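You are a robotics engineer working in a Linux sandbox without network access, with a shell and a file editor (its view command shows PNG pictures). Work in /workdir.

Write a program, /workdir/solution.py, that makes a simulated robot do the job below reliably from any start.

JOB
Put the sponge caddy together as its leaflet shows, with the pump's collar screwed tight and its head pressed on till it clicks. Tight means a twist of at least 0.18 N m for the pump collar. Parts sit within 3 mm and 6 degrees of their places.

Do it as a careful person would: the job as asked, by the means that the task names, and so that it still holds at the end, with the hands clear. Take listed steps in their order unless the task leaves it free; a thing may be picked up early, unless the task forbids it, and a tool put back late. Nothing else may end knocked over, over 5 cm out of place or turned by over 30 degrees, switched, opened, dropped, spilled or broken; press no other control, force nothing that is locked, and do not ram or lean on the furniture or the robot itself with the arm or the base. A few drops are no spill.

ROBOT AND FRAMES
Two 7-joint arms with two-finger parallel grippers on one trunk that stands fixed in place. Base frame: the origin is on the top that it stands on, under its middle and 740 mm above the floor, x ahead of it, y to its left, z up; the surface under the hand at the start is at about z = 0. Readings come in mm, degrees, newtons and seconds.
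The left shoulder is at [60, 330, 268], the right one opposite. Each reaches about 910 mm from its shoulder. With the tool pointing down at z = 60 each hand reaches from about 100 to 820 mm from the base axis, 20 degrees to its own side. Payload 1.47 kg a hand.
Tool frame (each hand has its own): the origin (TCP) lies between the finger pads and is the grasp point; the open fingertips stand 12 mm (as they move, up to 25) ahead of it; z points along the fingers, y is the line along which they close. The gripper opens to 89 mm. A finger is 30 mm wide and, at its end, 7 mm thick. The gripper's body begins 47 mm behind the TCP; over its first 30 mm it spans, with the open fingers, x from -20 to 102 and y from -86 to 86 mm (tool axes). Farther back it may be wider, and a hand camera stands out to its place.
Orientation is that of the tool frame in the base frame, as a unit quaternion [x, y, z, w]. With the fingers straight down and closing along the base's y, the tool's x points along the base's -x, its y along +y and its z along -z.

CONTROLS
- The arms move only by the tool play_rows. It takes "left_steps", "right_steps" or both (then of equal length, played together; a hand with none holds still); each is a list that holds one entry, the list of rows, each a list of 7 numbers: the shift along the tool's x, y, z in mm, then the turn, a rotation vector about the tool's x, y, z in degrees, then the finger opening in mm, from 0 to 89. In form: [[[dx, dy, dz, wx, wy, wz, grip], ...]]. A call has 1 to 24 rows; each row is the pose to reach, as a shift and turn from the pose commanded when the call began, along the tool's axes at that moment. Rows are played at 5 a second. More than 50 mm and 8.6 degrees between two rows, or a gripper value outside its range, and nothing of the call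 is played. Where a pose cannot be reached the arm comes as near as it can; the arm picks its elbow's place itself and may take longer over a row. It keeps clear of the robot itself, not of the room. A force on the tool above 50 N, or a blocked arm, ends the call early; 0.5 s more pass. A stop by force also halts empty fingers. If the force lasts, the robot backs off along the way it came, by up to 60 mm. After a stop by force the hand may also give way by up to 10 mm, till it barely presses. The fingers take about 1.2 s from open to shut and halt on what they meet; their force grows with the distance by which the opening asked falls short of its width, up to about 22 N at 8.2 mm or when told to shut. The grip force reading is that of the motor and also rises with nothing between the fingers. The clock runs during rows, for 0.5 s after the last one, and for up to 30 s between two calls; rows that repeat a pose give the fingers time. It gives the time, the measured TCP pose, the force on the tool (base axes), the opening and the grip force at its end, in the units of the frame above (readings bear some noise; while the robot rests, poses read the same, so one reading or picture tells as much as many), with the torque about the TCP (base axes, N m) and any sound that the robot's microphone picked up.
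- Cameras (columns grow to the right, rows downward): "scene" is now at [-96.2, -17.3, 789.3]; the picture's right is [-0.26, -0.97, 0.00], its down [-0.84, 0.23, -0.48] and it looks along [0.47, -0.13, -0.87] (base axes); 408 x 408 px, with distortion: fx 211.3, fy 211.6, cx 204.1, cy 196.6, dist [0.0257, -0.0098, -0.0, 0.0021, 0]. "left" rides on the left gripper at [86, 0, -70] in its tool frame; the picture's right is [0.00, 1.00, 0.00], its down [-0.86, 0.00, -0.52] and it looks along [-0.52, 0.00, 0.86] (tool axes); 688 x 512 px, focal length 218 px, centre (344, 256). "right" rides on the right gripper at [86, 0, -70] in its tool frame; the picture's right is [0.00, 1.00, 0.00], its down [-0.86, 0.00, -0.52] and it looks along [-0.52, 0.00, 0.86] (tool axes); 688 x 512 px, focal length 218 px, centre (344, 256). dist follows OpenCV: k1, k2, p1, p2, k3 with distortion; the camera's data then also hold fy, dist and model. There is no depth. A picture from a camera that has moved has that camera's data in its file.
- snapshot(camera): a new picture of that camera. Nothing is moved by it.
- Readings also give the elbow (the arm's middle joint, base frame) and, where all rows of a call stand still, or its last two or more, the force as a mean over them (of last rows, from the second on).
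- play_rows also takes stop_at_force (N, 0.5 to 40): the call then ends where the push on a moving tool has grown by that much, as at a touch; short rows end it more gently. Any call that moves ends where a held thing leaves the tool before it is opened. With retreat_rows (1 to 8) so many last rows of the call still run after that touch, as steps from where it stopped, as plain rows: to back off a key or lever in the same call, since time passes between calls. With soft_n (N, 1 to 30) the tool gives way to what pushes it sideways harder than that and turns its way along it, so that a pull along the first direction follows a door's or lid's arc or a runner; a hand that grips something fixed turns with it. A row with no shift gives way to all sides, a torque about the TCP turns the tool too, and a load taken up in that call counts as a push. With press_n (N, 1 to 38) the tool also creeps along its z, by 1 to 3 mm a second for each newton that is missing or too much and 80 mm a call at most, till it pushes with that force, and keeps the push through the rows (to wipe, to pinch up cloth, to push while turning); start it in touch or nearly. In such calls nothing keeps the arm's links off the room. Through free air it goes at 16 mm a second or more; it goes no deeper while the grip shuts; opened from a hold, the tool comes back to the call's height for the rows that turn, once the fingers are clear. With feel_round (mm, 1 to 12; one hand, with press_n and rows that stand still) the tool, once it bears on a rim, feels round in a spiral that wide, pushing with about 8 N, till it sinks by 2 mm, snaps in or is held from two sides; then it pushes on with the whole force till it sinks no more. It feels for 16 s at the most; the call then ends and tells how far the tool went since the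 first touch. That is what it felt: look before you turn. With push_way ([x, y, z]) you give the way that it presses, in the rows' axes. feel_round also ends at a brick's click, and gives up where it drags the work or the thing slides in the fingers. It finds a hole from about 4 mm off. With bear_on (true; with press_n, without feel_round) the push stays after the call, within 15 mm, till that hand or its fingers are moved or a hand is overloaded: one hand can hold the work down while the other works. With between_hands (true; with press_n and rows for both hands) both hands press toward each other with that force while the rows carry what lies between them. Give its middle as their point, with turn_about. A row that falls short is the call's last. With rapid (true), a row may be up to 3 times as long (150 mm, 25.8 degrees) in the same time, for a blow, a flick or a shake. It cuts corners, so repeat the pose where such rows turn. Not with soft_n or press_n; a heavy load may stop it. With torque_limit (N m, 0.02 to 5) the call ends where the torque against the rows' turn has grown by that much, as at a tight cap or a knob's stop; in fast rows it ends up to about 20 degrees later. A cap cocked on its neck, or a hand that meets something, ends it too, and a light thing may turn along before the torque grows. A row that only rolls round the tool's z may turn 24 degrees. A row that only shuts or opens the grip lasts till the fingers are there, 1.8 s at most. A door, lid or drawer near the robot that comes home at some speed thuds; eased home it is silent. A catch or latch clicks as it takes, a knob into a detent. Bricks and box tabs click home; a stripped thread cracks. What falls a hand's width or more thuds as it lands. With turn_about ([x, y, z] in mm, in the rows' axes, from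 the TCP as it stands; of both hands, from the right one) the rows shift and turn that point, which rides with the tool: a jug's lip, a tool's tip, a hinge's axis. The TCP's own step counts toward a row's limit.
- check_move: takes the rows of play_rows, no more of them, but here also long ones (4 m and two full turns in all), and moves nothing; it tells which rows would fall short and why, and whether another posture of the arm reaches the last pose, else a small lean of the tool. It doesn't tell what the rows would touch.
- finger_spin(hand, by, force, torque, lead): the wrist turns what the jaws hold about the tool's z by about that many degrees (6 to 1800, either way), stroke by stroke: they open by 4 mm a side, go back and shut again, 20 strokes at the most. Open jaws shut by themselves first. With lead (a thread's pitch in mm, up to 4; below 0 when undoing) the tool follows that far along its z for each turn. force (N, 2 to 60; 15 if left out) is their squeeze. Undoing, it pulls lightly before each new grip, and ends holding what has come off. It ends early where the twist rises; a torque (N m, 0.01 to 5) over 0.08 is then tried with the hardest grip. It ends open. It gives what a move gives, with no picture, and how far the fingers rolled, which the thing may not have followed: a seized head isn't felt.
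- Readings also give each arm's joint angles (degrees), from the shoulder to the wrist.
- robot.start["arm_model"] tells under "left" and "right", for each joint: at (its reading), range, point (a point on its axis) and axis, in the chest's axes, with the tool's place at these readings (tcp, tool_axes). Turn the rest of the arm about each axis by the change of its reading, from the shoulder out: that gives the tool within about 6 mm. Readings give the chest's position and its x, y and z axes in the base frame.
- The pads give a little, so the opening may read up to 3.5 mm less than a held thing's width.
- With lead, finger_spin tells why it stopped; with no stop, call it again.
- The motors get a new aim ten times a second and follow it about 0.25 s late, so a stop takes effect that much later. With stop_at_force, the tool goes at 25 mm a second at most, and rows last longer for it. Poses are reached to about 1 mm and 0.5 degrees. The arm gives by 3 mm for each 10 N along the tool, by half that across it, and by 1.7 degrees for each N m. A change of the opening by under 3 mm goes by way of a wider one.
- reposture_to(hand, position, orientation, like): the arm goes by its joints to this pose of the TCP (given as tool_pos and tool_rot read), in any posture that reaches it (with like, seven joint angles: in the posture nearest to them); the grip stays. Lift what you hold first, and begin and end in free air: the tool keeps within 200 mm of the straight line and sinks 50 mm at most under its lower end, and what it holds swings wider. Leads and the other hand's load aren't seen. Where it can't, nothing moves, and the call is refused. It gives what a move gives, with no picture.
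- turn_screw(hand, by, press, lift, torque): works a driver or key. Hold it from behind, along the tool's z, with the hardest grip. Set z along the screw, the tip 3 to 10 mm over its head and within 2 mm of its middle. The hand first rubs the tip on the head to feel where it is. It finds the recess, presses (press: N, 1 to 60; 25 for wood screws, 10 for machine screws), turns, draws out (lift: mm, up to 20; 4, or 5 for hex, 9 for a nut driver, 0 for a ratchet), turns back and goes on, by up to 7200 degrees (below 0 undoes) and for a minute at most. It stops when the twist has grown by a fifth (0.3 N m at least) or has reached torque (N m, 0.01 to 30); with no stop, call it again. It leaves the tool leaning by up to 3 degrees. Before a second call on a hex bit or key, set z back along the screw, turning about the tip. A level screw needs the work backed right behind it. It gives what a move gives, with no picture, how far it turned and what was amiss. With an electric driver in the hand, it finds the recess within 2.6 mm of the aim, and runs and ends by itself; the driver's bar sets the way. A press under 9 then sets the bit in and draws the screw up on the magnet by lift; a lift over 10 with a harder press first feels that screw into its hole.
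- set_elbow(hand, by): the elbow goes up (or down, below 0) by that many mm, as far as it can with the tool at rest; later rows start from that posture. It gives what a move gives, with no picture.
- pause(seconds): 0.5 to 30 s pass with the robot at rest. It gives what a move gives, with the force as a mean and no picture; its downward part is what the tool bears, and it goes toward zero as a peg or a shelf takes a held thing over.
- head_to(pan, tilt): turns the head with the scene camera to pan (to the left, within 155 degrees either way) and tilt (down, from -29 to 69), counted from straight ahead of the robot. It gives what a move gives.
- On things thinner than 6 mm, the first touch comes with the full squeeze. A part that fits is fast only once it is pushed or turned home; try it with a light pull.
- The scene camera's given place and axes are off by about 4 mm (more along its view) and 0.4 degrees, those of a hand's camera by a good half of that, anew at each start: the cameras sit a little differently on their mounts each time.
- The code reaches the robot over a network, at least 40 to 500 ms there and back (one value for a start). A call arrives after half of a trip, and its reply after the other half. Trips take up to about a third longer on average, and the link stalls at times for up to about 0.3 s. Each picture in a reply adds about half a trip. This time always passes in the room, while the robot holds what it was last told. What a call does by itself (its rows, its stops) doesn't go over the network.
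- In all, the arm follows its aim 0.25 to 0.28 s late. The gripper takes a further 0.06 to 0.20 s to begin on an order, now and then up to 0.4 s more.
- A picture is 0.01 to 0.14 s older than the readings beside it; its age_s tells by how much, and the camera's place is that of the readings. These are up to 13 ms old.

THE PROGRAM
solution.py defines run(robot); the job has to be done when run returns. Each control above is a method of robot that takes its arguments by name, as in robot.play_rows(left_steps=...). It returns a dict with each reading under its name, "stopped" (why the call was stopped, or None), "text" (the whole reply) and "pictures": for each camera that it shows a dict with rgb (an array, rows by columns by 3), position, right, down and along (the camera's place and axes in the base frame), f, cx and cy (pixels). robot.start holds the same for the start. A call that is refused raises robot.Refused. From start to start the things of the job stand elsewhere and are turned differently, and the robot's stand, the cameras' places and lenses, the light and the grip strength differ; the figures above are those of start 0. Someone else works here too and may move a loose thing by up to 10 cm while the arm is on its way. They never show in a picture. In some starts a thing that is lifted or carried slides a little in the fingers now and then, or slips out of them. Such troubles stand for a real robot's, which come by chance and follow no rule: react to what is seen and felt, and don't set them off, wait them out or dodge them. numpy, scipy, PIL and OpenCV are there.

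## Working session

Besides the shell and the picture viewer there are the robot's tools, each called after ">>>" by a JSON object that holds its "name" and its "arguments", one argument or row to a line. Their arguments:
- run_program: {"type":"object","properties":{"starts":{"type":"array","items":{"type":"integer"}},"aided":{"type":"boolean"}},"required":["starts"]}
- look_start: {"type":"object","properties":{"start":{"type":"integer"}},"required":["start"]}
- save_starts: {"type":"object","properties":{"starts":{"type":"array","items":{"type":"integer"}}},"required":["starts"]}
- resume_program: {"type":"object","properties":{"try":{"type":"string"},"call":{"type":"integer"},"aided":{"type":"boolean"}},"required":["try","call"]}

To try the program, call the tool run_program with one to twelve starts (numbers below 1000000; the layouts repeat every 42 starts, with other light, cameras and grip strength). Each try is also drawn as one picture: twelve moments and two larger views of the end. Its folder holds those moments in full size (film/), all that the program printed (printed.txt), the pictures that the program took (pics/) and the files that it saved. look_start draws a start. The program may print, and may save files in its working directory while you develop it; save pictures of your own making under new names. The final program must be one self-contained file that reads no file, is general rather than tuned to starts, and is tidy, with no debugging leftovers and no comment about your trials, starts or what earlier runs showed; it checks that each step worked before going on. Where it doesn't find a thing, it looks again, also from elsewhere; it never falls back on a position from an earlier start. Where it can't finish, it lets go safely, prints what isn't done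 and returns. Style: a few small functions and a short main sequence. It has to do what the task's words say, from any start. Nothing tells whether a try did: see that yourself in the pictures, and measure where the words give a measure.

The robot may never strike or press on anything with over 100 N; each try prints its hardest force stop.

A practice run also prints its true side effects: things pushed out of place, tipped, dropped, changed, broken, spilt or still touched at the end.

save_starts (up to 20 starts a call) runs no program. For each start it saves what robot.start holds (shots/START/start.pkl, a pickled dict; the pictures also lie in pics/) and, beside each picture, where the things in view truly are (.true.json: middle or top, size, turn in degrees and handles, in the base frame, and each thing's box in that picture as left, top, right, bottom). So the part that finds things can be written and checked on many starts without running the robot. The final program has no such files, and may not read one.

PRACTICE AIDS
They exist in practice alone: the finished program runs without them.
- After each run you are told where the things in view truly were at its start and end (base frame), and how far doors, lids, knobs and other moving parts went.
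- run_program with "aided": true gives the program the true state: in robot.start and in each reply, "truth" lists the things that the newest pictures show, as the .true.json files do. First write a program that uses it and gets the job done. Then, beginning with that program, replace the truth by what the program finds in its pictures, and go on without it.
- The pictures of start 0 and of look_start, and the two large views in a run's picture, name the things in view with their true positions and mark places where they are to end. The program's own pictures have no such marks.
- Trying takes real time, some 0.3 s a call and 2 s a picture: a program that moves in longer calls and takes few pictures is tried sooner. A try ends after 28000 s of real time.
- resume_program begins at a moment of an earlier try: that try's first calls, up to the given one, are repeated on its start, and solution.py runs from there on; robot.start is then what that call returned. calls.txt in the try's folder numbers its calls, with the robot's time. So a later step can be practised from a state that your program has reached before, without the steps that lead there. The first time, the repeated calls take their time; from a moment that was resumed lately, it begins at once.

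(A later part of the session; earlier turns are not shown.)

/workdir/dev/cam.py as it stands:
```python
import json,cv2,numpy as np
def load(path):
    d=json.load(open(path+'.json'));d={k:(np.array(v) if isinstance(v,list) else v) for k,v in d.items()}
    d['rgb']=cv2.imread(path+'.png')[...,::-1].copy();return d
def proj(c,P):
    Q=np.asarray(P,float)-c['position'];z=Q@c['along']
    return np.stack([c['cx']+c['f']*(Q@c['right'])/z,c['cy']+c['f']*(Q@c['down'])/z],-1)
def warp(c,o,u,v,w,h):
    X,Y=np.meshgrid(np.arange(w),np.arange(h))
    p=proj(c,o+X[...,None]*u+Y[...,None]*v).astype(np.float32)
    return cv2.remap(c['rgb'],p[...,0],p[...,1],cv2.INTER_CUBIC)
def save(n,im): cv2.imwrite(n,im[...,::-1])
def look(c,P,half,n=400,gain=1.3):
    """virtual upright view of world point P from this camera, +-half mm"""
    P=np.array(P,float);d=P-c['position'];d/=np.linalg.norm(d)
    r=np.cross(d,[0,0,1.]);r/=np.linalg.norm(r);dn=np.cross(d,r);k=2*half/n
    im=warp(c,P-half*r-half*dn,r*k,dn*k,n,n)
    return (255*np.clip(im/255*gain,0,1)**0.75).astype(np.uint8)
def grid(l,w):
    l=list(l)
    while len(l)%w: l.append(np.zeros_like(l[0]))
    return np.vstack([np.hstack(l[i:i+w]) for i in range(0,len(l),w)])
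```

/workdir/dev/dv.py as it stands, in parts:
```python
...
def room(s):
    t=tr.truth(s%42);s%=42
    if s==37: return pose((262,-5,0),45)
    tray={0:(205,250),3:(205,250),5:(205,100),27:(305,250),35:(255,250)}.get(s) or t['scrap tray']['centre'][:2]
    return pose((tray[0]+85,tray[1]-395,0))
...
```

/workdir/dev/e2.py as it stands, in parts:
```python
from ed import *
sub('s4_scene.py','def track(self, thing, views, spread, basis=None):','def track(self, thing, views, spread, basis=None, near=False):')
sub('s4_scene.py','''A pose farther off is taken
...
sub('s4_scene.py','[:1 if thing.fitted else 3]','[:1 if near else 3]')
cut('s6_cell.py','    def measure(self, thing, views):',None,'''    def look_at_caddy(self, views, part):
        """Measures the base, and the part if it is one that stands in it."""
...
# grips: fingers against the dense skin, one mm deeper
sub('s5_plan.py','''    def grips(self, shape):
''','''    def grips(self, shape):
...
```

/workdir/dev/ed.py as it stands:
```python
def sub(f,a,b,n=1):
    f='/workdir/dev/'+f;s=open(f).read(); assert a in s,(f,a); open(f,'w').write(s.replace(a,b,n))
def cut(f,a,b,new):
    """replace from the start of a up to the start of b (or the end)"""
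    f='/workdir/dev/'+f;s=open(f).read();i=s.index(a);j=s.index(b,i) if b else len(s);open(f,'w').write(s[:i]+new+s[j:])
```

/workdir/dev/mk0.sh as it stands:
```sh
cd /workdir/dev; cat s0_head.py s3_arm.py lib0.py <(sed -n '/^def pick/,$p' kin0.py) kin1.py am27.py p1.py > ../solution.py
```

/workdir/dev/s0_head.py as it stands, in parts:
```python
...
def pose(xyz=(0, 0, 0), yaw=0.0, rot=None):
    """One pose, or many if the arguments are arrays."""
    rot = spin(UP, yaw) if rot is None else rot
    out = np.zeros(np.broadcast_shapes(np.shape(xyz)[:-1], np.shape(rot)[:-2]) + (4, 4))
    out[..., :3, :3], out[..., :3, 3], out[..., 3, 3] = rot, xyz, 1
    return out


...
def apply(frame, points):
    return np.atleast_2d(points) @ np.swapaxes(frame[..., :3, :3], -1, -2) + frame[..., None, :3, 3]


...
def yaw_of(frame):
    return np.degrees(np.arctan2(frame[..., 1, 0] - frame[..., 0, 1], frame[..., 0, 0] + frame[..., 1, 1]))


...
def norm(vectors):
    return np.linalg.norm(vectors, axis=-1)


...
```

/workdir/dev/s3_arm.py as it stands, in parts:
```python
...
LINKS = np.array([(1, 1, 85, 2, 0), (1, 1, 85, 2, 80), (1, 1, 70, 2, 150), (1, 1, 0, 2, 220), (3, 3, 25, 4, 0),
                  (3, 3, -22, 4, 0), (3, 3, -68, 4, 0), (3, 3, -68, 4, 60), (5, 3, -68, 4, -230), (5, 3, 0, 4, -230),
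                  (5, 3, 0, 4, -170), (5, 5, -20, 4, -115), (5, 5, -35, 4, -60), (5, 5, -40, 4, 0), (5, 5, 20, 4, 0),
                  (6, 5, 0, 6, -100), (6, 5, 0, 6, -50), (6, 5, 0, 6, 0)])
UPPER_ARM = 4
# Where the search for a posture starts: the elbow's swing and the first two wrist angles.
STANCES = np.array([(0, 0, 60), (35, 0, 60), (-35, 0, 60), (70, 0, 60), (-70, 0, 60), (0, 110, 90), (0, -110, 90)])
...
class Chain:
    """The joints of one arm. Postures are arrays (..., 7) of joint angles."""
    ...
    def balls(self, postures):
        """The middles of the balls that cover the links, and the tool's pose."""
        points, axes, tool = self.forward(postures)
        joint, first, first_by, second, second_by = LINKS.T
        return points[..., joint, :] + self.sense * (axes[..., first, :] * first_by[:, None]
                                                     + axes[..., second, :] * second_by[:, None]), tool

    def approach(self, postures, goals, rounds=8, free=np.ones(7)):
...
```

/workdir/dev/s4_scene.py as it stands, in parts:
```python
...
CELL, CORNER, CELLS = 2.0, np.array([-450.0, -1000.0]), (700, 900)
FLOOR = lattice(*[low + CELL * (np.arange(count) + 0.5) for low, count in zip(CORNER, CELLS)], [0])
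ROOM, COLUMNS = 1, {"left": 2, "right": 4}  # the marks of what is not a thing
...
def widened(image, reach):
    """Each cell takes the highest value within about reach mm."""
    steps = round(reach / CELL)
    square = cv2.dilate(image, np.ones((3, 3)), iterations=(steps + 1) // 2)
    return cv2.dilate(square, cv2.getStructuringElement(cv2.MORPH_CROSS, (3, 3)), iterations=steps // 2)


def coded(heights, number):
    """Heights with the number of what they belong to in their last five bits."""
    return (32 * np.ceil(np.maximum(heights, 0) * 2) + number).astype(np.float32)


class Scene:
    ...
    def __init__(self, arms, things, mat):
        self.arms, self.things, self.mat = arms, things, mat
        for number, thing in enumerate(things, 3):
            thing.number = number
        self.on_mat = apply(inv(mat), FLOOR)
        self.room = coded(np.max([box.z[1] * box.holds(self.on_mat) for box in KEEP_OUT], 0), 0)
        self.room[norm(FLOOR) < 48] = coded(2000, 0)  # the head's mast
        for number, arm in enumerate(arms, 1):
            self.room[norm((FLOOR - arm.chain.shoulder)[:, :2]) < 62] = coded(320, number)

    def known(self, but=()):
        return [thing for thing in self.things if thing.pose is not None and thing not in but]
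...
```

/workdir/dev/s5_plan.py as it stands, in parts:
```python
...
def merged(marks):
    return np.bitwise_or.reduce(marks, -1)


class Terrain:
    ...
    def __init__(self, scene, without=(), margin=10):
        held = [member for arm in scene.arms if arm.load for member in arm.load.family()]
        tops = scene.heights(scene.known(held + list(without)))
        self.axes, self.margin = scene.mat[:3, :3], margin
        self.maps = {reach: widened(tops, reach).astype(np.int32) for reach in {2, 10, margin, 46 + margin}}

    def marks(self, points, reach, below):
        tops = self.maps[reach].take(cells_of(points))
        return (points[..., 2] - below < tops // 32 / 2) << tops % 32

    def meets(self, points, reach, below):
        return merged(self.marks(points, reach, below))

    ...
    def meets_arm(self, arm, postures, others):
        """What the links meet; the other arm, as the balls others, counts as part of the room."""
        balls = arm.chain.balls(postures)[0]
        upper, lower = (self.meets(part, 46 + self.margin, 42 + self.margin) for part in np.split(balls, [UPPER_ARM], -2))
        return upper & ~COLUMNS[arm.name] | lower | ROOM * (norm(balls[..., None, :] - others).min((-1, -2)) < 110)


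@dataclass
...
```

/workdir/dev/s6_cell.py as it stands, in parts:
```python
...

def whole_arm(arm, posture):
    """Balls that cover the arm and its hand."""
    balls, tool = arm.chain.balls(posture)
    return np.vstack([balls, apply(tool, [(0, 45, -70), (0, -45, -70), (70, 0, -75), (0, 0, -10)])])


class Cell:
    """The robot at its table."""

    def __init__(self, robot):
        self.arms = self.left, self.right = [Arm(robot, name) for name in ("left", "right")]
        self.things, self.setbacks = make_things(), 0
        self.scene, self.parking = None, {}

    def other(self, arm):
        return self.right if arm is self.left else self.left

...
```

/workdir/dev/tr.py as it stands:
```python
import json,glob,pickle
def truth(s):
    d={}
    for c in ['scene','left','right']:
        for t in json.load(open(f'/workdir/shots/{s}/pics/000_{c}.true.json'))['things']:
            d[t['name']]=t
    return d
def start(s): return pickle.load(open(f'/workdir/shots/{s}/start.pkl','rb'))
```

```bash
cd /workdir/runs; grep -n "blocked" 036_start111/trace.txt | cut -c1-200; grep -n "blocked" 036_start110/trace.txt | cut -c1-260;  sed -n '196,202p' 036_start111/trace.txt | cut -c1-160; grep -l blocked */trace.txt; cat ../dev/fake.py | head -80
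```

```text
202:277 r repo  1 [] -> [338.4, -209.3, 306.3] F [0.3, -0.7, -0.7] T [0.02, -0.04, 0.01] w 88.4 {'stopped': 'stopped (right hand): the arm was blocked (forearm on something outside); the commanded pos
229:320 r repo  1 [] -> [328.6, -210.8, 304.4] F [0.2, 0.2, 0.4] T [-0.02, 0.03, 0.0] w 88.4 {'stopped': 'stopped (right hand): the arm was blocked (forearm on something outside); the commanded pose i
327:474 r repo  1 [] -> [331.0, -212.9, 305.7] F [0.2, 0.0, 0.4] T [-0.02, 0.03, 0.0] w 88.4 {'stopped': 'stopped (right hand): the arm was blocked (forearm on something outside); the commanded pose i
328:475 r repo  1 [] -> [332.4, -215.2, 305.6] F [0.3, 0.7, -0.4] T [0.01, 0.02, 0.05] w 88.4 {'stopped': 'stopped (right hand): the arm was blocked (forearm on something outside); the commanded pose 
392:579 r repo  1 [] -> [332.5, -164.8, 305.9] F [-0.8, -0.3, -0.2] T [0.02, 0.01, 0.0] w 88.4 {'stopped': 'stopped (right hand): the arm was blocked (forearm on something outside); the commanded pose
490:733 r repo  1 [] -> [339.3, -176.9, 308.3] F [-0.1, 0.5, -0.2] T [-0.01, 0.01, 0.02] w 88.4 {'stopped': 'stopped (right hand): the arm was blocked (forearm on something outside); the commanded pos
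491:734 r repo  1 [] -> [332.3, -153.5, 305.8] F [0.0, 0.2, 0.2] T [0.01, 0.0, -0.01] w 88.4 {'stopped': 'stopped (right hand): the arm was blocked (forearm on something outside); the commanded pose i
492:735 r repo  1 [] -> [324.8, -204.8, 308.6] F [0.2, 0.8, -0.3] T [0.02, 0.04, -0.02] w 88.4 {'stopped': 'stopped (right hand): the arm was blocked (forearm on something outside); the commanded pose
629:933 r repo  1 [] -> [328.0, -209.7, 304.2] F [-0.1, 0.3, 1.1] T [0.0, 0.0, -0.03] w 88.4 {'stopped': 'stopped (right hand): the arm was blocked (forearm on something outside); the commanded pose i
648:964 r repo  1 [] -> [345.6, -172.2, 309.0] F [-0.1, 0.5, 0.8] T [0.0, -0.01, 0.01] w 88.4 {'stopped': 'stopped (right hand): the arm was blocked (forearm on something outside); the commanded pose 
649:965 r repo  1 [] -> [332.7, -206.9, 309.5] F [-0.5, 0.0, -0.5] T [0.02, -0.03, 0.02] w 88.4 {'stopped': 'stopped (right hand): the arm was blocked (forearm on something outside); the commanded pos
674:1006 r repo  1 [] -> [330.6, -211.1, 306.4] F [-0.4, -0.3, 0.0] T [0.02, 0.03, -0.03] w 88.4 {'stopped': 'stopped (right hand): the arm was blocked (forearm on something outside); the commanded po
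693:1037 r repo  1 [] -> [339.7, -157.5, 308.8] F [0.8, 0.0, 0.4] T [-0.01, 0.0, -0.03] w 88.4 {'stopped': 'stopped (right hand): the arm was blocked (forearm on something outside); the commanded pose
240:290 r repo  1 [] -> [188.6, -173.5, 78.4] F [-0.5, -0.9, -0.4] T [0.0, 0.0, -0.01] w 35.0 {'stopped': 'stopped (right hand): the arm was blocked (forearm on something outside); the commanded pose is now the measured one', 'hardest press of base, trunk or a
762:1002 r play  5 [0.2, 79.8, -0.3, -0.0, -0.0, -0.1, 89.0] -> [308.3, -233.9, 363.0] F [-0.5, 0.2, 0.0] T [-0.01, 0.0, -0.03] w 88.9 {'stopped': 'stopped in row 5 (right hand): the arm was blocked; the commanded pose is now the measured one', "right joints a
267 r repo  1 [] -> [330.8, 101.5, 305.2] F [0.2, -0.5, -0.2] T [-0.02, -0.01, -0.04] w 88.4 
268 r play  3 [-0.1, 0.4, 0.2, 0.2, -0.0, 0.1, 89.0] -> [331.8, 101.1, 305.0] F [0.2, -0.4, 0.0] T [-0.03, 0.0, -0.01] w 88.4 {"right joints allow a turn about 
270 r play  5 [0.1, 79.8, 0.1, 0.0, -0.0, -0.0, 89.0] -> [412.7, 102.2, 306.2] F [-0.1, 0.3, 0.3] T [0.0, -0.02, 0.0] w 88.4 {"right joints allow a turn about t
272 r repo  1 [] -> [410.1, -19.2, 305.2] F [0.2, 0.1, 0.3] T [0.0, -0.01, 0.0] w 88.4 
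273 r play  3 [-0.1, -0.3, 0.2, -0.1, 0.2, 0.2, 89.0] -> [411.1, -19.0, 305.0] F [-0.5, 0.1, 0.7] T [0.0, 0.0, 0.02] w 88.4 {"right joints allow a turn about th
275 r play  5 [0.1, 80.2, -0.0, -0.0, -0.1, -0.1, 89.0] -> [330.4, -18.8, 304.5] F [0.5, -0.6, -0.1] T [-0.01, -0.01, -0.02] w 88.4 {"right joints allow a turn 
277 r repo  1 [] -> [338.4, -209.3, 306.3] F [0.3, -0.7, -0.7] T [0.02, -0.04, 0.01] w 88.4 {'stopped': 'stopped (right hand): the arm was blocked (forearm on s
032_start101/trace.txt
036_start110/trace.txt
036_start111/trace.txt
"""kinematic stand-in for the robot, for planner tests"""
from dv import *
class Fake:
    class Refused(Exception): pass
    def __init__(s,n,verbose=False):
        s.start=tr.start(n);s.ch={h:Chain(s.start,h) for h in('left','right')};s.q={h:np.array(s.start[h+'_joint angles']) for h in s.ch};s.w={h:89. for h in s.ch};s.n=0;s.v=verbose
    def reply(s):
        r={'stopped':None,'text':''};s.n+=1
        for h in s.ch:
            T=s.ch[h].forward(s.q[h])[2]
            r.update({h+'_tool_pos':T[:3,3],h+'_tool_rot':Rotation.from_matrix(T[:3,:3]).as_quat(),h+'_joint angles':s.q[h],h+'_gripper_width':s.w[h],h+'_contact_force':np.zeros(3),h+'_wrist_torque':np.zeros(3)})
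        return r
    def reposture_to(s,hand,position,orientation,like):
        if s.v: print('  swing',hand,np.round(position),np.round(like))
        s.q[hand]=np.array(like);return s.reply()
    def play_rows(s,**kw):
        h='left' if 'left_steps' in kw else 'right';c=s.ch[h];T=c.forward(s.q[h])[2]
        for r in kw[h+'_steps'][0]:
            s.q[h]=c.approach(s.q[h][None],(T@pose(r[:3],rot=rotation(r[3:6])))[None],4)[0][0];s.w[h]=r[6]
            if (s.q[h]<c.limits[0]).any() or (s.q[h]>c.limits[1]).any(): print('  !!LIMIT',h,s.q[h].round())
        return s.reply()
    def snapshot(s,camera): 
        p=dict(s.start['pictures'][camera]);F=s.ch[camera].forward(s.q[camera])[2]@cams(0)[camera].mount
        p.update(position=F[:3,3],right=F[:3,0],down=F[:3,1],along=F[:3,2]);return {'pictures':{camera:p}}
```

```bash
cd /workdir/dev; cat > t40.py <<'E'
from dv import *
import glob,pickle
for d in sorted(glob.glob('/workdir/runs/03[1-6]_start*')+glob.glob('/workdir/runs/029_start*')):
    try: st=pickle.load(open(d+'/start.pkl','rb'))
    except Exception: continue
    ch=Chain(st,'right');best=[]
    for f in glob.glob(d+'/e*.pkl'):
        try: e=pickle.load(open(f,'rb'))['after']
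        except Exception: continue
        q=e['postures']['right'][0];b=apply(inv(e['mat']),ch.balls(q)[0]);k=b[:,1].argmin()
        best.append((round(b[k,1]+360),int(k),q.round().tolist()))
    if best: print(d[14:],e['mat'][:2,3].round(),yaw_of(e['mat']).round(1),sorted(best)[0],(apply(inv(e['mat']),ch.shoulder)[0,1]+360).round())
st=pickle.load(open('/workdir/runs/036_start111/start.pkl','rb'));ch=Chain(st,'right')
e=pickle.load(open('/workdir/runs/036_start111/e020.pkl','rb'))['after']
print((apply(inv(e['mat']),ch.balls(np.array([19,-34,3.5,135,1.7,80,-40]))[0])+(0,360,0)).round())
print(room(111%42),e['mat'])
st=tr.start(27);ch=Chain(st,'right')
print((apply(inv(room(27)),ch.balls(np.array([31,-30,0,146,0,60,0.]))[0])+(0,360,0)).round()[:10])
E
python3 t40.py
```

```text
029_start100 [ 392. -198.] 0.0 (92, 13, [-16.0, 8.0, 2.0, 123.0, -1.0, 49.0, 17.0]) 228.0
029_start101 [ 394. -192.] 0.0 (78, 8, [9.0, -42.0, -35.0, 176.0, -44.0, 32.0, -146.0]) 222.0
029_start102 [ 330. -144.] 0.4 (91, 6, [34.0, -19.0, -1.0, 148.0, 0.0, 52.0, -134.0]) 176.0
029_start103 [ 338. -194.] 0.0 (101, 6, [40.0, -32.0, 1.0, 158.0, 1.0, 54.0, -52.0]) 224.0
031_start103 [ 338. -194.] 0.0 (102, 6, [40.0, -32.0, 1.0, 158.0, 0.0, 54.0, -52.0]) 224.0
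031_start104 [ 392. -194.] 0.0 (64, 13, [-7.0, -37.0, -33.0, 169.0, -26.0, 46.0, -153.0]) 224.0
031_start105 [ 390. -194.] 0.0 (113, 13, [-19.0, -21.0, -1.0, 84.0, -0.0, 117.0, 0.0]) 224.0
032_start101 [ 394. -192.] 0.0 (78, 6, [36.0, -40.0, 0.0, 173.0, 0.0, 47.0, -43.0]) 222.0
032_start104 [ 392. -194.] 0.4 (105, 6, [22.0, -44.0, 2.0, 163.0, -1.0, 62.0, -47.0]) 227.0
032_start106 [ 395. -194.] 0.4 (114, 13, [-20.0, -21.0, -0.0, 84.0, -0.0, 117.0, 0.0]) 227.0
032_start107 [ 394. -192.] 0.0 (102, 6, [40.0, -31.0, -1.0, 160.0, -0.0, 51.0, 5.0]) 222.0
036_start108 [ 395. -394.] 0.4 (97, 17, [-38.0, 12.0, -3.0, 119.0, -0.0, 49.0, -20.0]) 427.0
036_start109 [ 344. -198.] 0.0 (68, 13, [-16.0, 6.0, -3.0, 132.0, 1.0, 42.0, -97.0]) 228.0
036_start110 [ 392. -144.] 0.4 (69, 6, [44.0, -26.0, 0.0, 163.0, 6.0, 58.0, -164.0]) 176.0
036_start111 [ 389. -149.] -0.4 (72, 13, [-12.0, -7.0, -2.0, 148.0, -0.0, 39.0, -18.0]) 177.0
[[-356.  257.  268.]
 [-398.  242.  335.]
 [-430.  215.  393.]
 [-444.  136.  451.]
 [-452.  163.  540.]
 [-434.  119.  541.]
 [-417.   77.  543.]
 [-362.   99.  531.]
 [-302.  126.  597.]
 [-327.  189.  595.]
 [-273.  211.  583.]
 [-215.  212.  573.]
 [-160.  219.  563.]
 [-103.  236.  551.]
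 [-126.  292.  551.]
 [ -47.  302.  553.]
 [ -48.  301.  503.]
 [ -49.  301.  453.]]
[[   1.    0.    0.  390.]
 [   0.    1.    0. -145.]
 [   0.    0.    1.    0.]
 [   0.    0.    0.    1.]] [[   1.      0.01    0.    389.47]
 [  -0.01    1.      0.   -148.98]
 [   0.      0.      1.      0.  ]
 [   0.      0.      0.      1.  ]]
[[-374.  248.  268.]
 [-408.  227.  337.]
 [-430.  197.  398.]
 [-424.  119.  458.]
 [-429.  145.  548.]
 [-405.  104.  548.]
 [-381.   65.  548.]
 [-335.   93.  522.]
 [-266.  135.  568.]
 [-301.  193.  568.]]
```

```bash
cd /workdir/runs; ls 037_start111/film 037_start111/pics | head -30; cat 037_start111/printed.txt | head -20; cat 037_start111/solution.py | tail -20
```

```text
037_start111/film:
00_0s.png
01_20s.png
02_73s.png
03_92s.png
04_142s.png
05_183s.png
06_218s.png
07_279s.png
08_329s.png
09_387s.png
10_486s.png
11_560s.png
stopped None
right_tool_pos [338.5, -208.9, 306.2]
right_tool_rot [0.859, 0.511, -0.004, 0.002]
right_contact_force [0.3, -0.5, 0.2]
right_mean force [-0.03, 0.25, -0.16]
right_wrist_torque [-0.01, 0.01, 0.0]
right_gripper_width 88.7
right_gripper_force 0.2
right_joint angles [19.1, -34.3, 3.5, 134.7, 1.7, 79.9, -39.8]
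right_elbow [-54.8, -366.7, 540.1]
time_s: 558.4
left_tool_pos: [247.0, 551.7, 538.1]
left_tool_rot: [0.906, 0.423, 0.0, -0.001]
left_contact_force: [-0.4, 0.1, 0.5]
left_wrist_torque: [0.0, -0.01, 0.01]
left_gripper_width: 16.1
left_gripper_force: 0.0
left_joint angles: [-50.9, -21.1, 0.8, 84.1, 0.2, 116.9, -0.1]
left_elbow: [23.9, 285.3, 558.1]
right_tool_pos: [338.5, -209.0, 306.2]
def run(robot):
    r = robot.pause(seconds=0.5)
    for k in r:
        if k.startswith("right") or k in ("stopped",): print(k, r[k])
    print(robot.start.get("text", "")[:900])ls: cannot access '037_start111/pics': No such file or directory
```

View /workdir/runs/037_start111/film/11_560s.png

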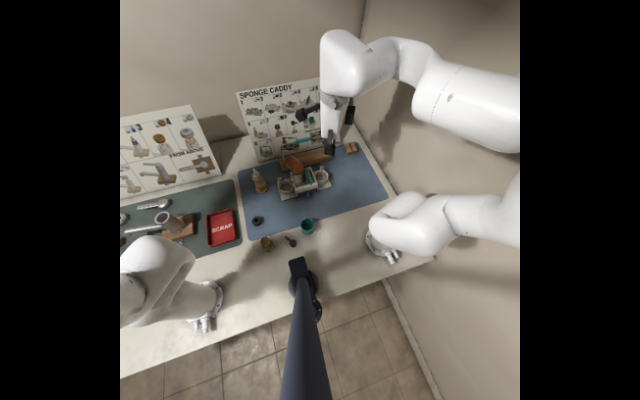

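```bash
cd /workdir/dev; cat > t41.py <<'E'
from dv import *
import pickle,glob
d='/workdir/runs/036_start111'
ims=[]
for k in range(1,40):
    v=pickle.load(open(f'{d}/v{k:03d}.pkl','rb'))
    if v['hand']=='right' and v['stated'][1,2]<-0.25: 
        ims.append(cv2.imdecode(v['rgb'],1));print(k,v['stated'][:3,3].round(),v['stated'][:3,2].round(2))
ims=ims[:4]
cv2.imwrite('a.png',np.vstack([np.hstack(ims[:2]),np.hstack(ims[2:4])])[...,::-1])
E
python3 t41.py
```

```text
3 [330. 188. 375.] [-0.   -0.52 -0.85]
4 [412. 187. 375.] [-0.   -0.52 -0.85]
7 [ 360. -122.  376.] [ 0.   -0.52 -0.85]
8 [ 438. -122.  375.] [ 0.   -0.52 -0.85]
13 [452. -34. 260.] [-0.44 -0.28 -0.86]
14 [ 495. -102.  260.] [-0.44 -0.28 -0.86]
15 [313. -77. 259.] [ 0.35 -0.39 -0.85]
16 [372. -22. 260.] [ 0.35 -0.38 -0.86]
33 [400. -31. 180.] [ 0.   -0.52 -0.85]
34 [400. -28. 162.] [ 0.   -0.51 -0.86]
35 [400. -27. 156.] [ 0.   -0.52 -0.85]
36 [399. -34. 154.] [ 0.   -0.45 -0.89]
37 [400. -37. 140.] [-0.   -0.45 -0.89]
38 [400. -43. 210.] [ 0.   -0.45 -0.89]
39 [454. -39. 258.] [-0.45 -0.26 -0.86]
```

```bash
cd /workdir/runs; sed -n '/fit the grid/,/fit the flask/p' 036_start111/printed.txt | cut -c1-210 | head -90; for d in 029_start10[0-3] 031_start10[345] 032_start10* 036_start1*; do echo $d $(grep -E '^(insert|felt)' $d/printed.txt | awk '{printf "%s ", ($1=="felt"?"F":substr($2,1,2))}'); done
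```

```text
===== fit the grid
checkpoint 3 call 94
plan grid  right grip 0.5 cost 1.4 (0, [-13, 5, 0, 150, 0, 25, -18], 0) (0, [32, 5, 0, 143, 0, 32, -58], 0)
[25]  track grid worth 0.95 [0.65] score 0.73 [-0.1  0.   0. ] [ 0.  -0.   0.3] 
gripped grid 23.9 [0.5 0.3 0. ]
[26]  track base worth 0.56 [0.63] score 0.56 [ 0.5  0.4 -0. ] [-0. -0. -0.] 
[27]  track grid worth 0.73 [0.53 0.43 0.35] score 0.45 [-0.2  0.2  0.1] [-0.  -0.5 -0.3] 
[28]  track base worth 0.58 [0.55 0.45] score 0.51 [ 0.1 -0.1 -0. ] [ 0. -0. -0.] 
[29]  track grid worth 0.72 [0.56 0.46] score 0.49 [-0.3  0.1 -0. ] [ 0.   0.7 -0.1] 
[30]  track base worth 0.59 [0.57 0.45] score 0.43 [-0.1 -0.1 -0. ] [-0. -0.  0.] 
[31]  track grid worth 0.73 [0.6] score 0.43 [-0.7 -0.1  0.4] [ 0.1  0.6 -0.2] 
insert grid [ 0.6  0.9 27.5] [-0.3  0.  -0.9] True 
felt [-0.6 -0.8 18.9] [ 0.  -0.7  0.4]  stopped in r
[32]  track base worth 0.62 [0.6] score 0.55 [-0.2 -0.  -0. ] [-0.  -0.   0.1] 
[33]  track grid worth 0.64 [0.48 0.49 0.38] score 0.52 [-0.8 -0.5 -3.6] [0.7 6.3 0.8] 
insert grid [-0.8 -0.6 21.9] [-1.1 -0.3 -0.8] True 
felt [-0.5 -3.2  8.6] [0.8 0.1 0.5]  stopped in r
[34]  track base worth 0.61 [0.6] score 0.56 [ 0.   0.2 -0. ] [-0. -0. -0.] 
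[35]  track grid worth 0.58 [0.4  0.43 0.4 ] score 0.43 [0.6 0.5 0.9] [ 0.5 -1.5  1.5] 
insert grid [ 0.1 -3.   7.3] [ 0.1  0.3 -1.3] True 
[36]  track base worth 0.78 [0.56 0.41] score 0.56 [ 0.1  0.1 -0. ] [ 0. -0. -0.] 
[37]  track grid worth 0.72 [0.35 0.35 0.36] score 0.74 [1.7 0.3 5.3] [0.7 2.5 1.4] 
[38]  track base worth 2.58 [0.52 0.41 0.38] score 0.66 [-0.1  0.  -0. ] [ 0. -0.  0.] 
[39]  track grid worth 1.95 [0.34 0.38 0.32] score 0.63 [ 0.9 -0.1  3.1] [0.8 6.4 0.2] 
the grid does not sit right; trying again
plan grid  left grip 0.0 cost 1.5 (6, [54, 33, 0, 100, -6, 52, -121], 0) (0, [53, 29, 0, 107, 0, 44, -127], 0)
[40]  track grid worth 0.66 [0.38 0.37 0.46] score 0.64 [ 5.3  2.5 -4.1] [ 3.8 -3.2 -2. ] 
plan grid  left grip 0.0 cost 1.2 (11, [56, 34, 0, 98, -11, 54, -118], 0) (0, [53, 29, 0, 107, 0, 44, -127], 0)
[41]  track grid worth 0.44 [0.51 0.37 0.36] score 0.61 [0.3 0.5 0.1] [0.2 0.  0.2] 
the fingers met something at the grid; trying again
plan grid  left grip 0.0 cost 1.4 (11, [56, 34, 0, 98, -11, 55, -118], 0) (0, [53, 29, 0, 107, 0, 44, -127], 0)
[42]  track grid worth 0.44 [0.5  0.35 0.36] score 0.62 [ 0.  -0.1 -0. ] [-0.4  0.1 -0.1] 
the fingers met something at the grid; trying again
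plan grid  left grip 0.0 cost 1.3 (11, [56, 34, 0, 98, -11, 54, -119], 0) (0, [53, 29, 0, 107, 0, 44, -127], 0)
[43]  track grid worth 0.45 [0.5  0.39 0.36] score 0.62 [-0.1 -0.1 -0. ] [ 0.1  0.  -0.3] 
the fingers met something at the grid; trying again
plan grid  left grip 0.0 cost 1.1 (11, [56, 34, 0, 98, -11, 54, -119], 0) (0, [53, 29, 0, 107, 0, 44, -127], 0)
[44]  track grid worth 0.44 [0.47 0.35 0.31] score 0.61 [0.1 0.1 0.1] [-0.   0.   0.2] 
the fingers met something at the grid; trying again
plan grid  left grip 0.0 cost 1.4 (11, [56, 34, 0, 98, -11, 54, -119], 0) (0, [53, 29, 0, 107, 0, 44, -127], 0)
[45]  track grid worth 0.45 [0.49 0.4  0.33] score 0.60 [-0.2  0.   0. ] [ 0.  -0.1  0.1] 
the fingers met something at the grid; trying again
plan grid  left grip 0.6 cost 1.8 (11, [56, 34, 0, 98, -11, 55, 62], 0) (0, [53, 29, 0, 107, 0, 45, -127], 0)
[46]  track grid worth 0.61 [0.38 0.41 0.38] score 0.65 [-9.1 -0.4 -0.2] [1.5 0.3 0.9] 
plan grid  left grip 0.0 cost 0.9 (12, [57, 35, 0, 97, -11, 57, 63], 0) (0, [53, 29, 0, 107, 0, 44, -127], 0)
[47]  track grid worth 0.52 [0.44 0.45 0.36] score 0.73 [ 0.1  1.4 -0.1] [1.4 3.4 2.3] 
the fingers met something at the grid; trying again
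plan grid  left grip 0.0 cost 1.5 (13, [56, 37, 0, 92, -8, 62, 62], 0) (0, [53, 29, 0, 107, 0, 44, -127], 0)
[48]  track grid worth 0.61 [0.56 0.48] score 0.76 [-0.5  0.   0.1] [0.3 0.3 0.1] 
STEP FAILED grid the fingers met something at the grid
Traceback (most recent call last):
  File "solution.py", line 2207, in _ps3
    try: _ps2(self,action)
         ~~~~^^^^^^^^^^^^^
  File "solution.py", line 2168, in _ps
    return _persist(self,action)
  File "solution.py", line 1930, in persist
    if action():
       ~~~~~~^^
  File "solution.py", line 1737, in advance
    self.carry_out(thing, plan)
    ~~~~~~~~~~~~~~^^^^^^^^^^^^^
  File "solution.py", line 1761, in carry_out
    if self.make_room([plan.take, plan.leave], cargo, depth) and self.take(thing, plan.take, plan.grip):
                                                                 ~~~~~~~~~^^^^^^^^^^^^^^^^^^^^^^^^^^^^^
  File "solution.py", line 1796, in take
    if not self.reach_for(thing, way, grip.opening):
           ~~~~~~~~~~~~~~^^^^^^^^^^^^^^^^^^^^^^^^^^
  File "solution.py", line 1790, in reach_for
    raise Failed(f"the fingers met something at the {thing.name}")
<run_path>.Failed: the fingers met something at the grid
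===== fit the divider
checkpoint 4 call 177
plan divider  right grip 1.1 cost 2.3 (15, [-8, 9, 0, 143, -1, 13, -4], 0) (15, [31, -7, 0, 155, -23, 20, 51], 0)
[49]  track divider worth 0.84 [0.63] score 0.65 [-1.   0.3  0. ] [-0.2 -0.2  0.1] 
gripped divider 4.0 [ 0.2 -0.5  0.6]
FORCED DROP divider [ 435. -174.  180.]
the divider slipped out of the fingers; trying again
[50]    divider 0.19 fit 0.16 [0.22 0.22] 0 [532. 221.  30.] [ 0. -0.  1.]
    divider 0.21 fit 0.23 [0.26 0.26] 0 [101. 240.   2.] [-0.97 -0.25 -0.  ]
    divider 0.18 fit 0.31 [0.13 0.03] 0.02 [ 402. -137.   76.] [ 0.03 -0.06  1.  ]
    divider 0.20 fit 0.31 [0.2  0.04] 0.02 [ 410. -145.   52.] [ 0.12 -0.24  0.96]
    divider 0.30 fit 0.46 [ 0.37 -0.  ] 0.02 [ 398. -156.   27.] [-0.04 -0.13  0.99]
    divider 0.47 fit 0.53 [0.6  0.47] 0.03 [ 456. -181.   43.] [ 0.41  0.04 -0.91]
    divider 0.51 fit 0.53 [0.63 0.49] 0.03 [ 456. -181.   43.] [-0.41 -0.04  0.91]
    divider 0.51 fit 0.53 [0.63 0.49] 0.03 [ 456. -181.   43.] [-0.41 -0.04  0.91]
    divider 0.51 fit 0.53 [0.63 0.49] 0.03 [ 456. -181.   43.] [-0.41 -0.05  0.91]
    divider 0.51 fit 0.53 [0.62 0.49] 0.03 [ 456. -181.   43.] [-0.41 -0.04  0.91]
    divider 0.51 fit 0.53 [0.62 0.49] 0.03 [ 456. -181.   43.] [-0.41 -0.04  0.91]
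set aside divider
029_start100 br pa gr gr di F di F di fl F fl pu co he po br ra
029_start101
029_start102 pa gr di fl pu co F co br he po br ra
029_start103 po pa gr di fl pu co br he po F po br ra
031_start103 po pa gr di fl pu co br he po br ra
031_start104 fl he
031_start105 br pa gr di F di fl F fl pu co he po br ra
032_start101 pa fl pa gr pa gr di di di
032_start104 pa fl pa gr di F di F di fl pu co F co he po br ra
032_start106 co he pa gr di fl F fl pu co he po br ra
032_start107 pa br pa gr
036_start108 ba pa gr di fl pu co he po ra
036_start109 fl ba pa pa gr fl br pu co po br ra
036_start110 ba pa gr di fl pu br co co he po F po br
036_start111 pa pa gr F gr F gr di F di F di po F po br ra
```

```bash
cd /workdir/runs; for d in 029_start10[0-3] 031_start10[345] 032_start10* 036_start1*; do echo "== $d"; grep -E '^(insert (divider|grid|rail|pan)|felt|gripped grid)' $d/printed.txt | cut -c1-90| head -14; done; sed -n '/^9[0-9] /,/^11[0-9] /p' 036_start111/trace.txt | cut -c1-200 | head -0; grep -n "feel_round" 036_start111/trace.txt | cut -c1-520 | head
```

```text
== 029_start100
insert pan [ 0.8  0.3 -0.2] [ 0.3 -2.7 -0.7] True 
gripped grid 11.7 [ 0.2 -0.2 -0.1]
gripped grid 70.2 [0.3 0.4 0. ]
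insert grid [-1.3  0.8 -4.7] [-0.9  1.1  3.7] False 
gripped grid 12.4 [ 0.9 -0.4  0.4]
gripped grid 12.0 [ 0.8  0.3 -0.8]
insert grid [0.6 0.6 0.2] [ 0.3  1.2 -0.1] True 
insert divider [-0.5 -0.2  6.1] [0.5 0.7 0. ] True 
felt [ 0.4 -1.1  6. ] [0.6 1.  3.4]  None
insert divider [-0.6 -0.3  6.2] [-0.5  0.7  1.2] True 
felt [-6.3 -1.7  5.8] [-0.6  1.   7.2]  None
insert divider [-0.3 -0.1  5.9] [ 2.5 -1.1  0.5] True 
felt [-0.1  0.3  0.1] [ 0.  -0.6 -0.1]  stopped in r
insert rail [0.8 0.3 0.1] [-0.2 -0.1 -0.2] True 
== 029_start101
== 029_start102
insert pan [ 1.1  0.2 -0. ] [ 0.3 -0.2 -0.4] True 
gripped grid 11.9 [0.2 0.  0. ]
insert grid [ 0.1 -0.7  0.4] [-0.9  0.4  0.2] True 
insert divider [ 1.7 -0.4  0.6] [-0.5 -0.4  0.8] True 
felt [ 0.4 -1.5  0. ] [-0.6  3.1  5.3]  None
insert rail [-0.6  0.2 -0.5] [ 0.7 -1.1  0.9] True 
== 029_start103
insert pan [ 1.1 -1.5  0.1] [0.8 0.4 0.1] True 
gripped grid 23.9 [-0.2  0.4  0.5]
insert grid [0.4 0.3 0.5] [-0.3 -0.6 -0.1] True 
insert divider [ 0.4  0.3 -0.4] [0.2 0.3 0.1] True 
felt [-0.2 -0.  -0.8] [2.3 1.5 3.8]  None
insert rail [-0.2 -0.7  0.5] [-0.6 -0.1  1.3] True 
== 031_start103
insert pan [-0.1 -1.   0.1] [-0.2 -0.2 -1.2] True 
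gripped grid 24.1 [-1.1 -0.2  0.1]
insert grid [ 0.  -0.2 -0. ] [0.4 1.  0.4] True 
insert divider [ 0.6  0.  -0.2] [-0.2  1.   0.8] True 
insert rail [-0.1 -0.6  0.8] [-0.6  0.4  1.3] True 
== 031_start104
== 031_start105
insert pan [ 0.4 -0.6  0.8] [-0.3 -0.1 -0.9] True 
gripped grid 12.0 [-0.2  0.5 -0.1]
insert grid [0.5 0.4 0.5] [ 0.2 -0.1  0.5] True 
insert divider [ 0.8  0.3 20.7] [ 0.3 -1.  -0.2] True 
felt [ 0.4 -1.6  0.2] [-2.2 -0.6  3.4]  None
insert divider [-0.3 -0.2  0.1] [-0.4 -0.2  0.2] True 
felt [-1.  -2.2 -0.3] [-0.5 -0.4  5. ]  None
insert rail [ 0.7 -0.3 -0.2] [-0.3 -0.2  1.1] True 
== 032_start101
insert pan [ 2.5 -0.8  0.2] [ 0.3 -0.5 -0.1] True 
insert pan [-0.9  0.1  1.3] [0.  0.1 0. ] True 
gripped grid 11.9 [ 0.   0.  -0.2]
insert grid [0.4 0.  0.8] [ 1.1 -0.5  0.6] True 
insert pan [ 0.9 -0.2 -0.2] [-1.4  0.2 -0.5] True 
gripped grid 11.8 [ 0.2 -0.4  0. ]
insert grid [-1.   0.9  0.2] [ 0.1 -0.2  0.8] True 
insert divider [-0.8 -0.2  0.2] [-0.7 -0.6  0.5] True 
insert divider [-0.2 -0.1  3.9] [-0.1 -1.2  1.3] True 
insert divider [-0.2 -0.3  0.6] [ 0.4 -0.1  0.5] True 
== 032_start104
insert pan [ 0.7  0.2 -0.3] [0.6 0.4 0.8] True 
insert pan [ 1.1 -1.5 -0.3] [ 0.7  0.  -0.4] True 
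gripped grid 12.1 [ 0.1 -0.3  0.8]
insert grid [1.1 0.  0.1] [-1.4  0.3  0.3] True 
insert divider [ -4.3 -14.7   8.5] [-0.1  0.1  0. ] True 
felt [ -3.  -13.5   7.5] [2.  0.3 3.7]  None
insert divider [ -3.3 -13.8   7.6] [0.9 0.  0.6] True 
felt [ -3.7 -10.6 -10. ] [ 0.7 -0.1  0.2]  stopped in r
insert divider [ 0.2  0.2 -4.9] [-0.6  0.5  0.2] False 
felt [ 0.9 -0.1 -0.4] [-0.4  0.2  0.7]  stopped in r
insert rail [-0.1 -0.4 -0. ] [0.  0.7 0.7] True 
== 032_start106
insert pan [-0.   0.   0.9] [ 0.  -0.4  0.2] True 
gripped grid 12.1 [-0.4 -0.5 -0.2]
insert grid [-0.3  0.8  1.2] [ 0.4 -0.2  0.6] True 
insert divider [1.  0.8 0.3] [ 0.7  0.3 -0.6] True 
felt [-0.1 -0.  -0.5] [-0.5 -0.4  0.8]  stopped in r
insert rail [ 0.3 -0.2 -0.4] [-0.2 -0.3  0.3] True 
== 032_start107
insert pan [1.5 0.9 0.4] [-0.8  0.   1.1] True 
insert pan [ 0.5 -0.2  0. ] [-1.3 -0.9  0.1] True 
gripped grid 12.1 [-0.3 -1.4 -0.2]
insert grid [ 0.2 -1.   0.9] [0.3 0.6 0.4] True 
== 036_start108
insert pan [-0.6  0.8  0.1] [-0.7  0.2 -1. ] True 
gripped grid 11.9 [ 0.1  0.3 -0.5]
insert grid [0.7 0.7 0.4] [0.4 0.3 1.7] True 
insert divider [ 0.9 -0.5 -0.7] [0.1 0.5 0.6] True 
insert rail [0.3 0.4 0. ] [ 0.1 -0.4  0.5] True 
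== 036_start109
insert pan [ 0.8 -0.1 -0.8] [0.5 0.3 0.1] True 
insert pan [ 1.2 -0.2  0.1] [-0.2  0.1 -1.4] True 
gripped grid 11.9 [-0.6  0.8 -0.4]
insert grid [ 0.2 -0.9  0.6] [ 0.5 -0.2 -0.2] True 
insert rail [ 0.5 -0.2  4.8] [0.  0.4 0.6] True 
== 036_start110
insert pan [-1.6  0.6  0.5] [-0.3 -0.5 -0.5] True 
gripped grid 12.1 [-0.3 -1.1  0.6]
insert grid [-0.4  0.1 -0.8] [ 0.   0.4 -0.2] True 
insert divider [ 0.3 -0.4 -0.7] [ 0.3 -3.1  1.3] True 
felt [ 0.3 -1.1 -0.3] [0.5 0.  0.4]  stopped in r
== 036_start111
insert pan [-0.  -0.9 -1. ] [0.  0.1 0.4] True 
insert pan [ 0.6  0.2 -0.6] [-0.4  0.8  0.5] True 
gripped grid 23.9 [0.5 0.3 0. ]
insert grid [ 0.6  0.9 27.5] [-0.3  0.  -0.9] True 
felt [-0.6 -0.8 18.9] [ 0.  -0.7  0.4]  stopped in r
insert grid [-0.8 -0.6 21.9] [-1.1 -0.3 -0.8] True 
felt [-0.5 -3.2  8.6] [0.8 0.1 0.5]  stopped in r
insert grid [ 0.1 -3.   7.3] [ 0.1  0.3 -1.3] True 
insert divider [-1.1  0.3 20. ] [-2.1 -0.2  0.9] True 
felt [-2.3 -0.3 19.8] [ 1.5 -0.1  0. ]  stopped in r
insert divider [-2.1 -0.2 19.6] [-0.4 -0.8  0.9] True 
felt [-1.5 -0.9 -0.9] [ 0.1 -0.4  0.7]  stopped in r
insert divider [ 0.1 -0.  -0.9] [-0.9 -0.8  0.3] True 
felt [-1.3  2.5 -0.6] [0.6 0.5 1.6]  stopped in r
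78:113 r play {'press_n': 5, 'feel_round': 2} 1 [0.0, 0.0, -0.0, 0.0, -0.0, -0.0, 0.0] -> [399.5, -114.9, 77.9] F [0.0, -0.7, 0.4] T [0.01, 0.02, -0.03] w 23.9 {'stopped': 'stopped in row 1 (right hand): it sank and bears again, or is held from two sides; the commanded pose is now the measured one', "right joints allow a turn about the tool's z of": '[240.0, -110.0]', 'the right tool went since the first touch': '[-1.8, -2.1, -8.1]', 'stopped in row 1 (right hand)': 'it sank and bears again, or is held from two sid
80:116 r play {'press_n': 5, 'feel_round': 3.5} 1 [-0.0, 0.0, 0.0, 0.0, -0.0, -0.0, 0.0] -> [399.9, -117.0, 64.0] F [0.8, 0.1, 0.5] T [-0.05, -0.01, 0.0] w 23.9 {'stopped': 'stopped in row 1 (right hand): it sank and bears again, or is held from two sides; the commanded pose is now the measured one', "right joints allow a turn about the tool's z of": '[240.0, -110.0]', 'the right tool went since the first touch': '[-0.5, -2.7, -12.0]', 'stopped in row 1 (right hand)': 'it sank and bears again, or is held from two s
164:224 r play {'press_n': 5, 'feel_round': 2} 1 [0.0, 0.0, 0.0, -0.0, 0.0, 0.0, 0.0] -> [408.1, -137.4, 106.8] F [1.5, -0.1, 0.0] T [-0.01, 0.01, 0.01] w 3.7 {'stopped': 'stopped in row 1 (right hand): it sank and bears again, or is held from two sides; the commanded pose is now the measured one', "right joints allow a turn about the tool's z of": '[360.0, -10.0]', 'the right tool went since the first touch': '[-1.6, -0.6, -0.3]', 'stopped in row 1 (right hand)': 'it sank and bears again, or is held from two sides
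166:227 r play {'press_n': 5, 'feel_round': 3.5} 1 [-0.0, -0.0, 0.0, -0.0, 0.0, -0.0, 0.0] -> [409.0, -138.0, 85.9] F [0.1, -0.4, 0.7] T [-0.01, 0.06, -0.01] w 3.7 {'stopped': 'stopped in row 1 (right hand): it sank and bears again, or is held from two sides; the commanded pose is now the measured one', "right joints allow a turn about the tool's z of": '[360.0, -10.0]', 'the right tool went since the first touch': '[0.8, -0.7, -20.3]', 'stopped in row 1 (right hand)': 'it sank and bears again, or is held from two 
561:833 l play {'press_n': 5, 'feel_round': 2} 1 [0.0, -0.0, 0.0, 0.0, 0.0, -0.0, 0.0] -> [397.5, -195.4, 60.1] F [0.6, 0.5, 1.6] T [0.02, 0.04, 0.0] w 50.2 {'stopped': 'stopped in row 1 (left hand): it sank and bears again, or is held from two sides; the commanded pose is now the measured one', "left joints allow a turn about the tool's z of": '[150.0, -250.0]', 'the left tool went since the first touch': '[-2.0, 2.3, 0.0]', 'hardest press of base, trunk or arm so far': '87 N', 'stops so far': '8', 'stopped in row
```

```bash
cd /workdir/dev; cat ed.py; python3 - <<'E'
from ed import *
# 1: wider elbow, fixed distance from the room
sub('s3_arm.py','(3, 3, -22, 4, 0), (3, 3, -68, 4, 0), (3, 3, -68, 4, 60), (5, 3, -68, 4, -230)','(3, 3, -30, 4, 0), (3, 3, -90, 4, 0), (3, 3, -85, 4, 60), (5, 3, -72, 4, -230)')
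sub('s5_plan.py','''        self.maps = {reach: widened(tops, reach).astype(np.int32) for reach in {2, 10, margin, 46 + margin}}
''','''        self.maps = {reach: widened(tops, reach).astype(np.int32) for reach in {2, 10, margin, 46 + margin}}
        self.maps[46 + margin] = np.maximum(self.maps[46 + margin], scene.wide_room)
''')
sub('s4_scene.py','''            self.room[norm((FLOOR - arm.chain.shoulder)[:, :2]) < 62] = coded(320, number)
''','''            self.room[norm((FLOOR - arm.chain.shoulder)[:, :2]) < 62] = coded(320, number)
        self.wide_room = widened(self.room.reshape(CELLS), 56).astype(np.int32)  # as far as the links always keep off
''')
# 2: hand against the other upper arm
sub('s3_arm.py','''UPPER_ARM = 4
''','''HAND = [(0, 45, -70), (0, -45, -70), (70, 0, -75), (0, 0, -10)]  # and the hand, in the tool frame
UPPER_ARM = 4
''')
sub('s3_arm.py','''        """The middles of the balls that cover the links, and the tool's pose."""
''','''        """The middles of the balls that cover the links and the hand."""
''')
sub('s3_arm.py','''        return points[..., joint, :] + self.sense * (axes[..., first, :] * first_by[:, None]
                                                     + axes[..., second, :] * second_by[:, None]), tool
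''','''        aside = axes[..., first, :] * first_by[:, None] + axes[..., second, :] * second_by[:, None]
        return np.concatenate([points[..., joint, :] + self.sense * aside, apply(tool, HAND)], -2)
''')
sub('s5_plan.py','''        balls = arm.chain.balls(postures)[0]
        upper, lower = (self.meets(part, 46 + self.margin, 42 + self.margin) for part in np.split(balls, [UPPER_ARM], -2))
        return upper & ~COLUMNS[arm.name] | lower | ROOM * (norm(balls[..., None, :] - others).min((-1, -2)) < 110)
''','''        balls = arm.chain.balls(postures)
        links, gaps = self.marks(balls, 46 + self.margin, 42 + self.margin), norm(balls[..., None, :] - others)
        crowded = (gaps[..., :len(LINKS), :] < 110).any((-1, -2)) | (gaps[..., :UPPER_ARM] < 132).any((-1, -2))
        return merged(links[..., :UPPER_ARM]) & ~COLUMNS[arm.name] | merged(links[..., UPPER_ARM:len(LINKS)]) | ROOM * crowded
''')
cut('s6_cell.py','def whole_arm(arm, posture):','class Cell:') if 0 else None
E
grep -n "whole_arm\|\.balls(" s?_*.py
```

```text
def sub(f,a,b,n=1):
    f='/workdir/dev/'+f;s=open(f).read(); assert a in s,(f,a); open(f,'w').write(s.replace(a,b,n))
def cut(f,a,b,new):
    """replace from the start of a up to the start of b (or the end)"""
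    f='/workdir/dev/'+f;s=open(f).read();i=s.index(a);j=s.index(b,i) if b else len(s);open(f,'w').write(s[:i]+new+s[j:])
s5_plan.py:106:        balls = arm.chain.balls(postures)
s6_cell.py:44:def whole_arm(arm, posture):
s6_cell.py:46:    balls, tool = arm.chain.balls(posture)
s6_cell.py:88:        idle = {self.other(arm): whole_arm(arm, self.parking[arm]) for arm in self.arms}
s6_cell.py:104:        route = Planner(self.terrain(), {arm: whole_arm(other, other.posture)}).route(arm, goal, cargo)
s8_main.py:117:            planner.idle[arm] = whole_arm(hold.arm, hold.postures[0])
```

```bash
cd /workdir/dev; python3 - <<'E'
from ed import *
cut('s6_cell.py','def whole_arm(arm, posture):','class Cell:','')
sub('s6_cell.py','whole_arm(arm, self.parking[arm])','arm.chain.balls(self.parking[arm])')
sub('s6_cell.py','whole_arm(other, other.posture)','other.chain.balls(other.posture)')
sub('s8_main.py','whole_arm(hold.arm, hold.postures[0])','hold.arm.chain.balls(hold.postures[0])')
E
cd ../runs; grep -c "met something" 036*/printed.txt; grep -B4 "met something at the divider" 036_start109/printed.txt | cut -c1-200 | head -50; grep -B3 "met something at the grid" 036_start110/printed.txt | cut -c1-200
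```

```text
036_start108/printed.txt:9
036_start109/printed.txt:0
036_start110/printed.txt:1
036_start111/printed.txt:9
checkpoint 3 call 96
plan grid  right grip 0.0 cost 0.8 (0, [-3, 11, 0, 141, 0, 28, 2], 0) (1, [51, 4, 0, 144, -1, 32, -78], 0)
[25]  track grid worth 0.95 [0.61] score 0.73 [-0.  -0.5  0. ] [ 0.  -0.   0.1] 
the fingers met something at the grid; trying again
```

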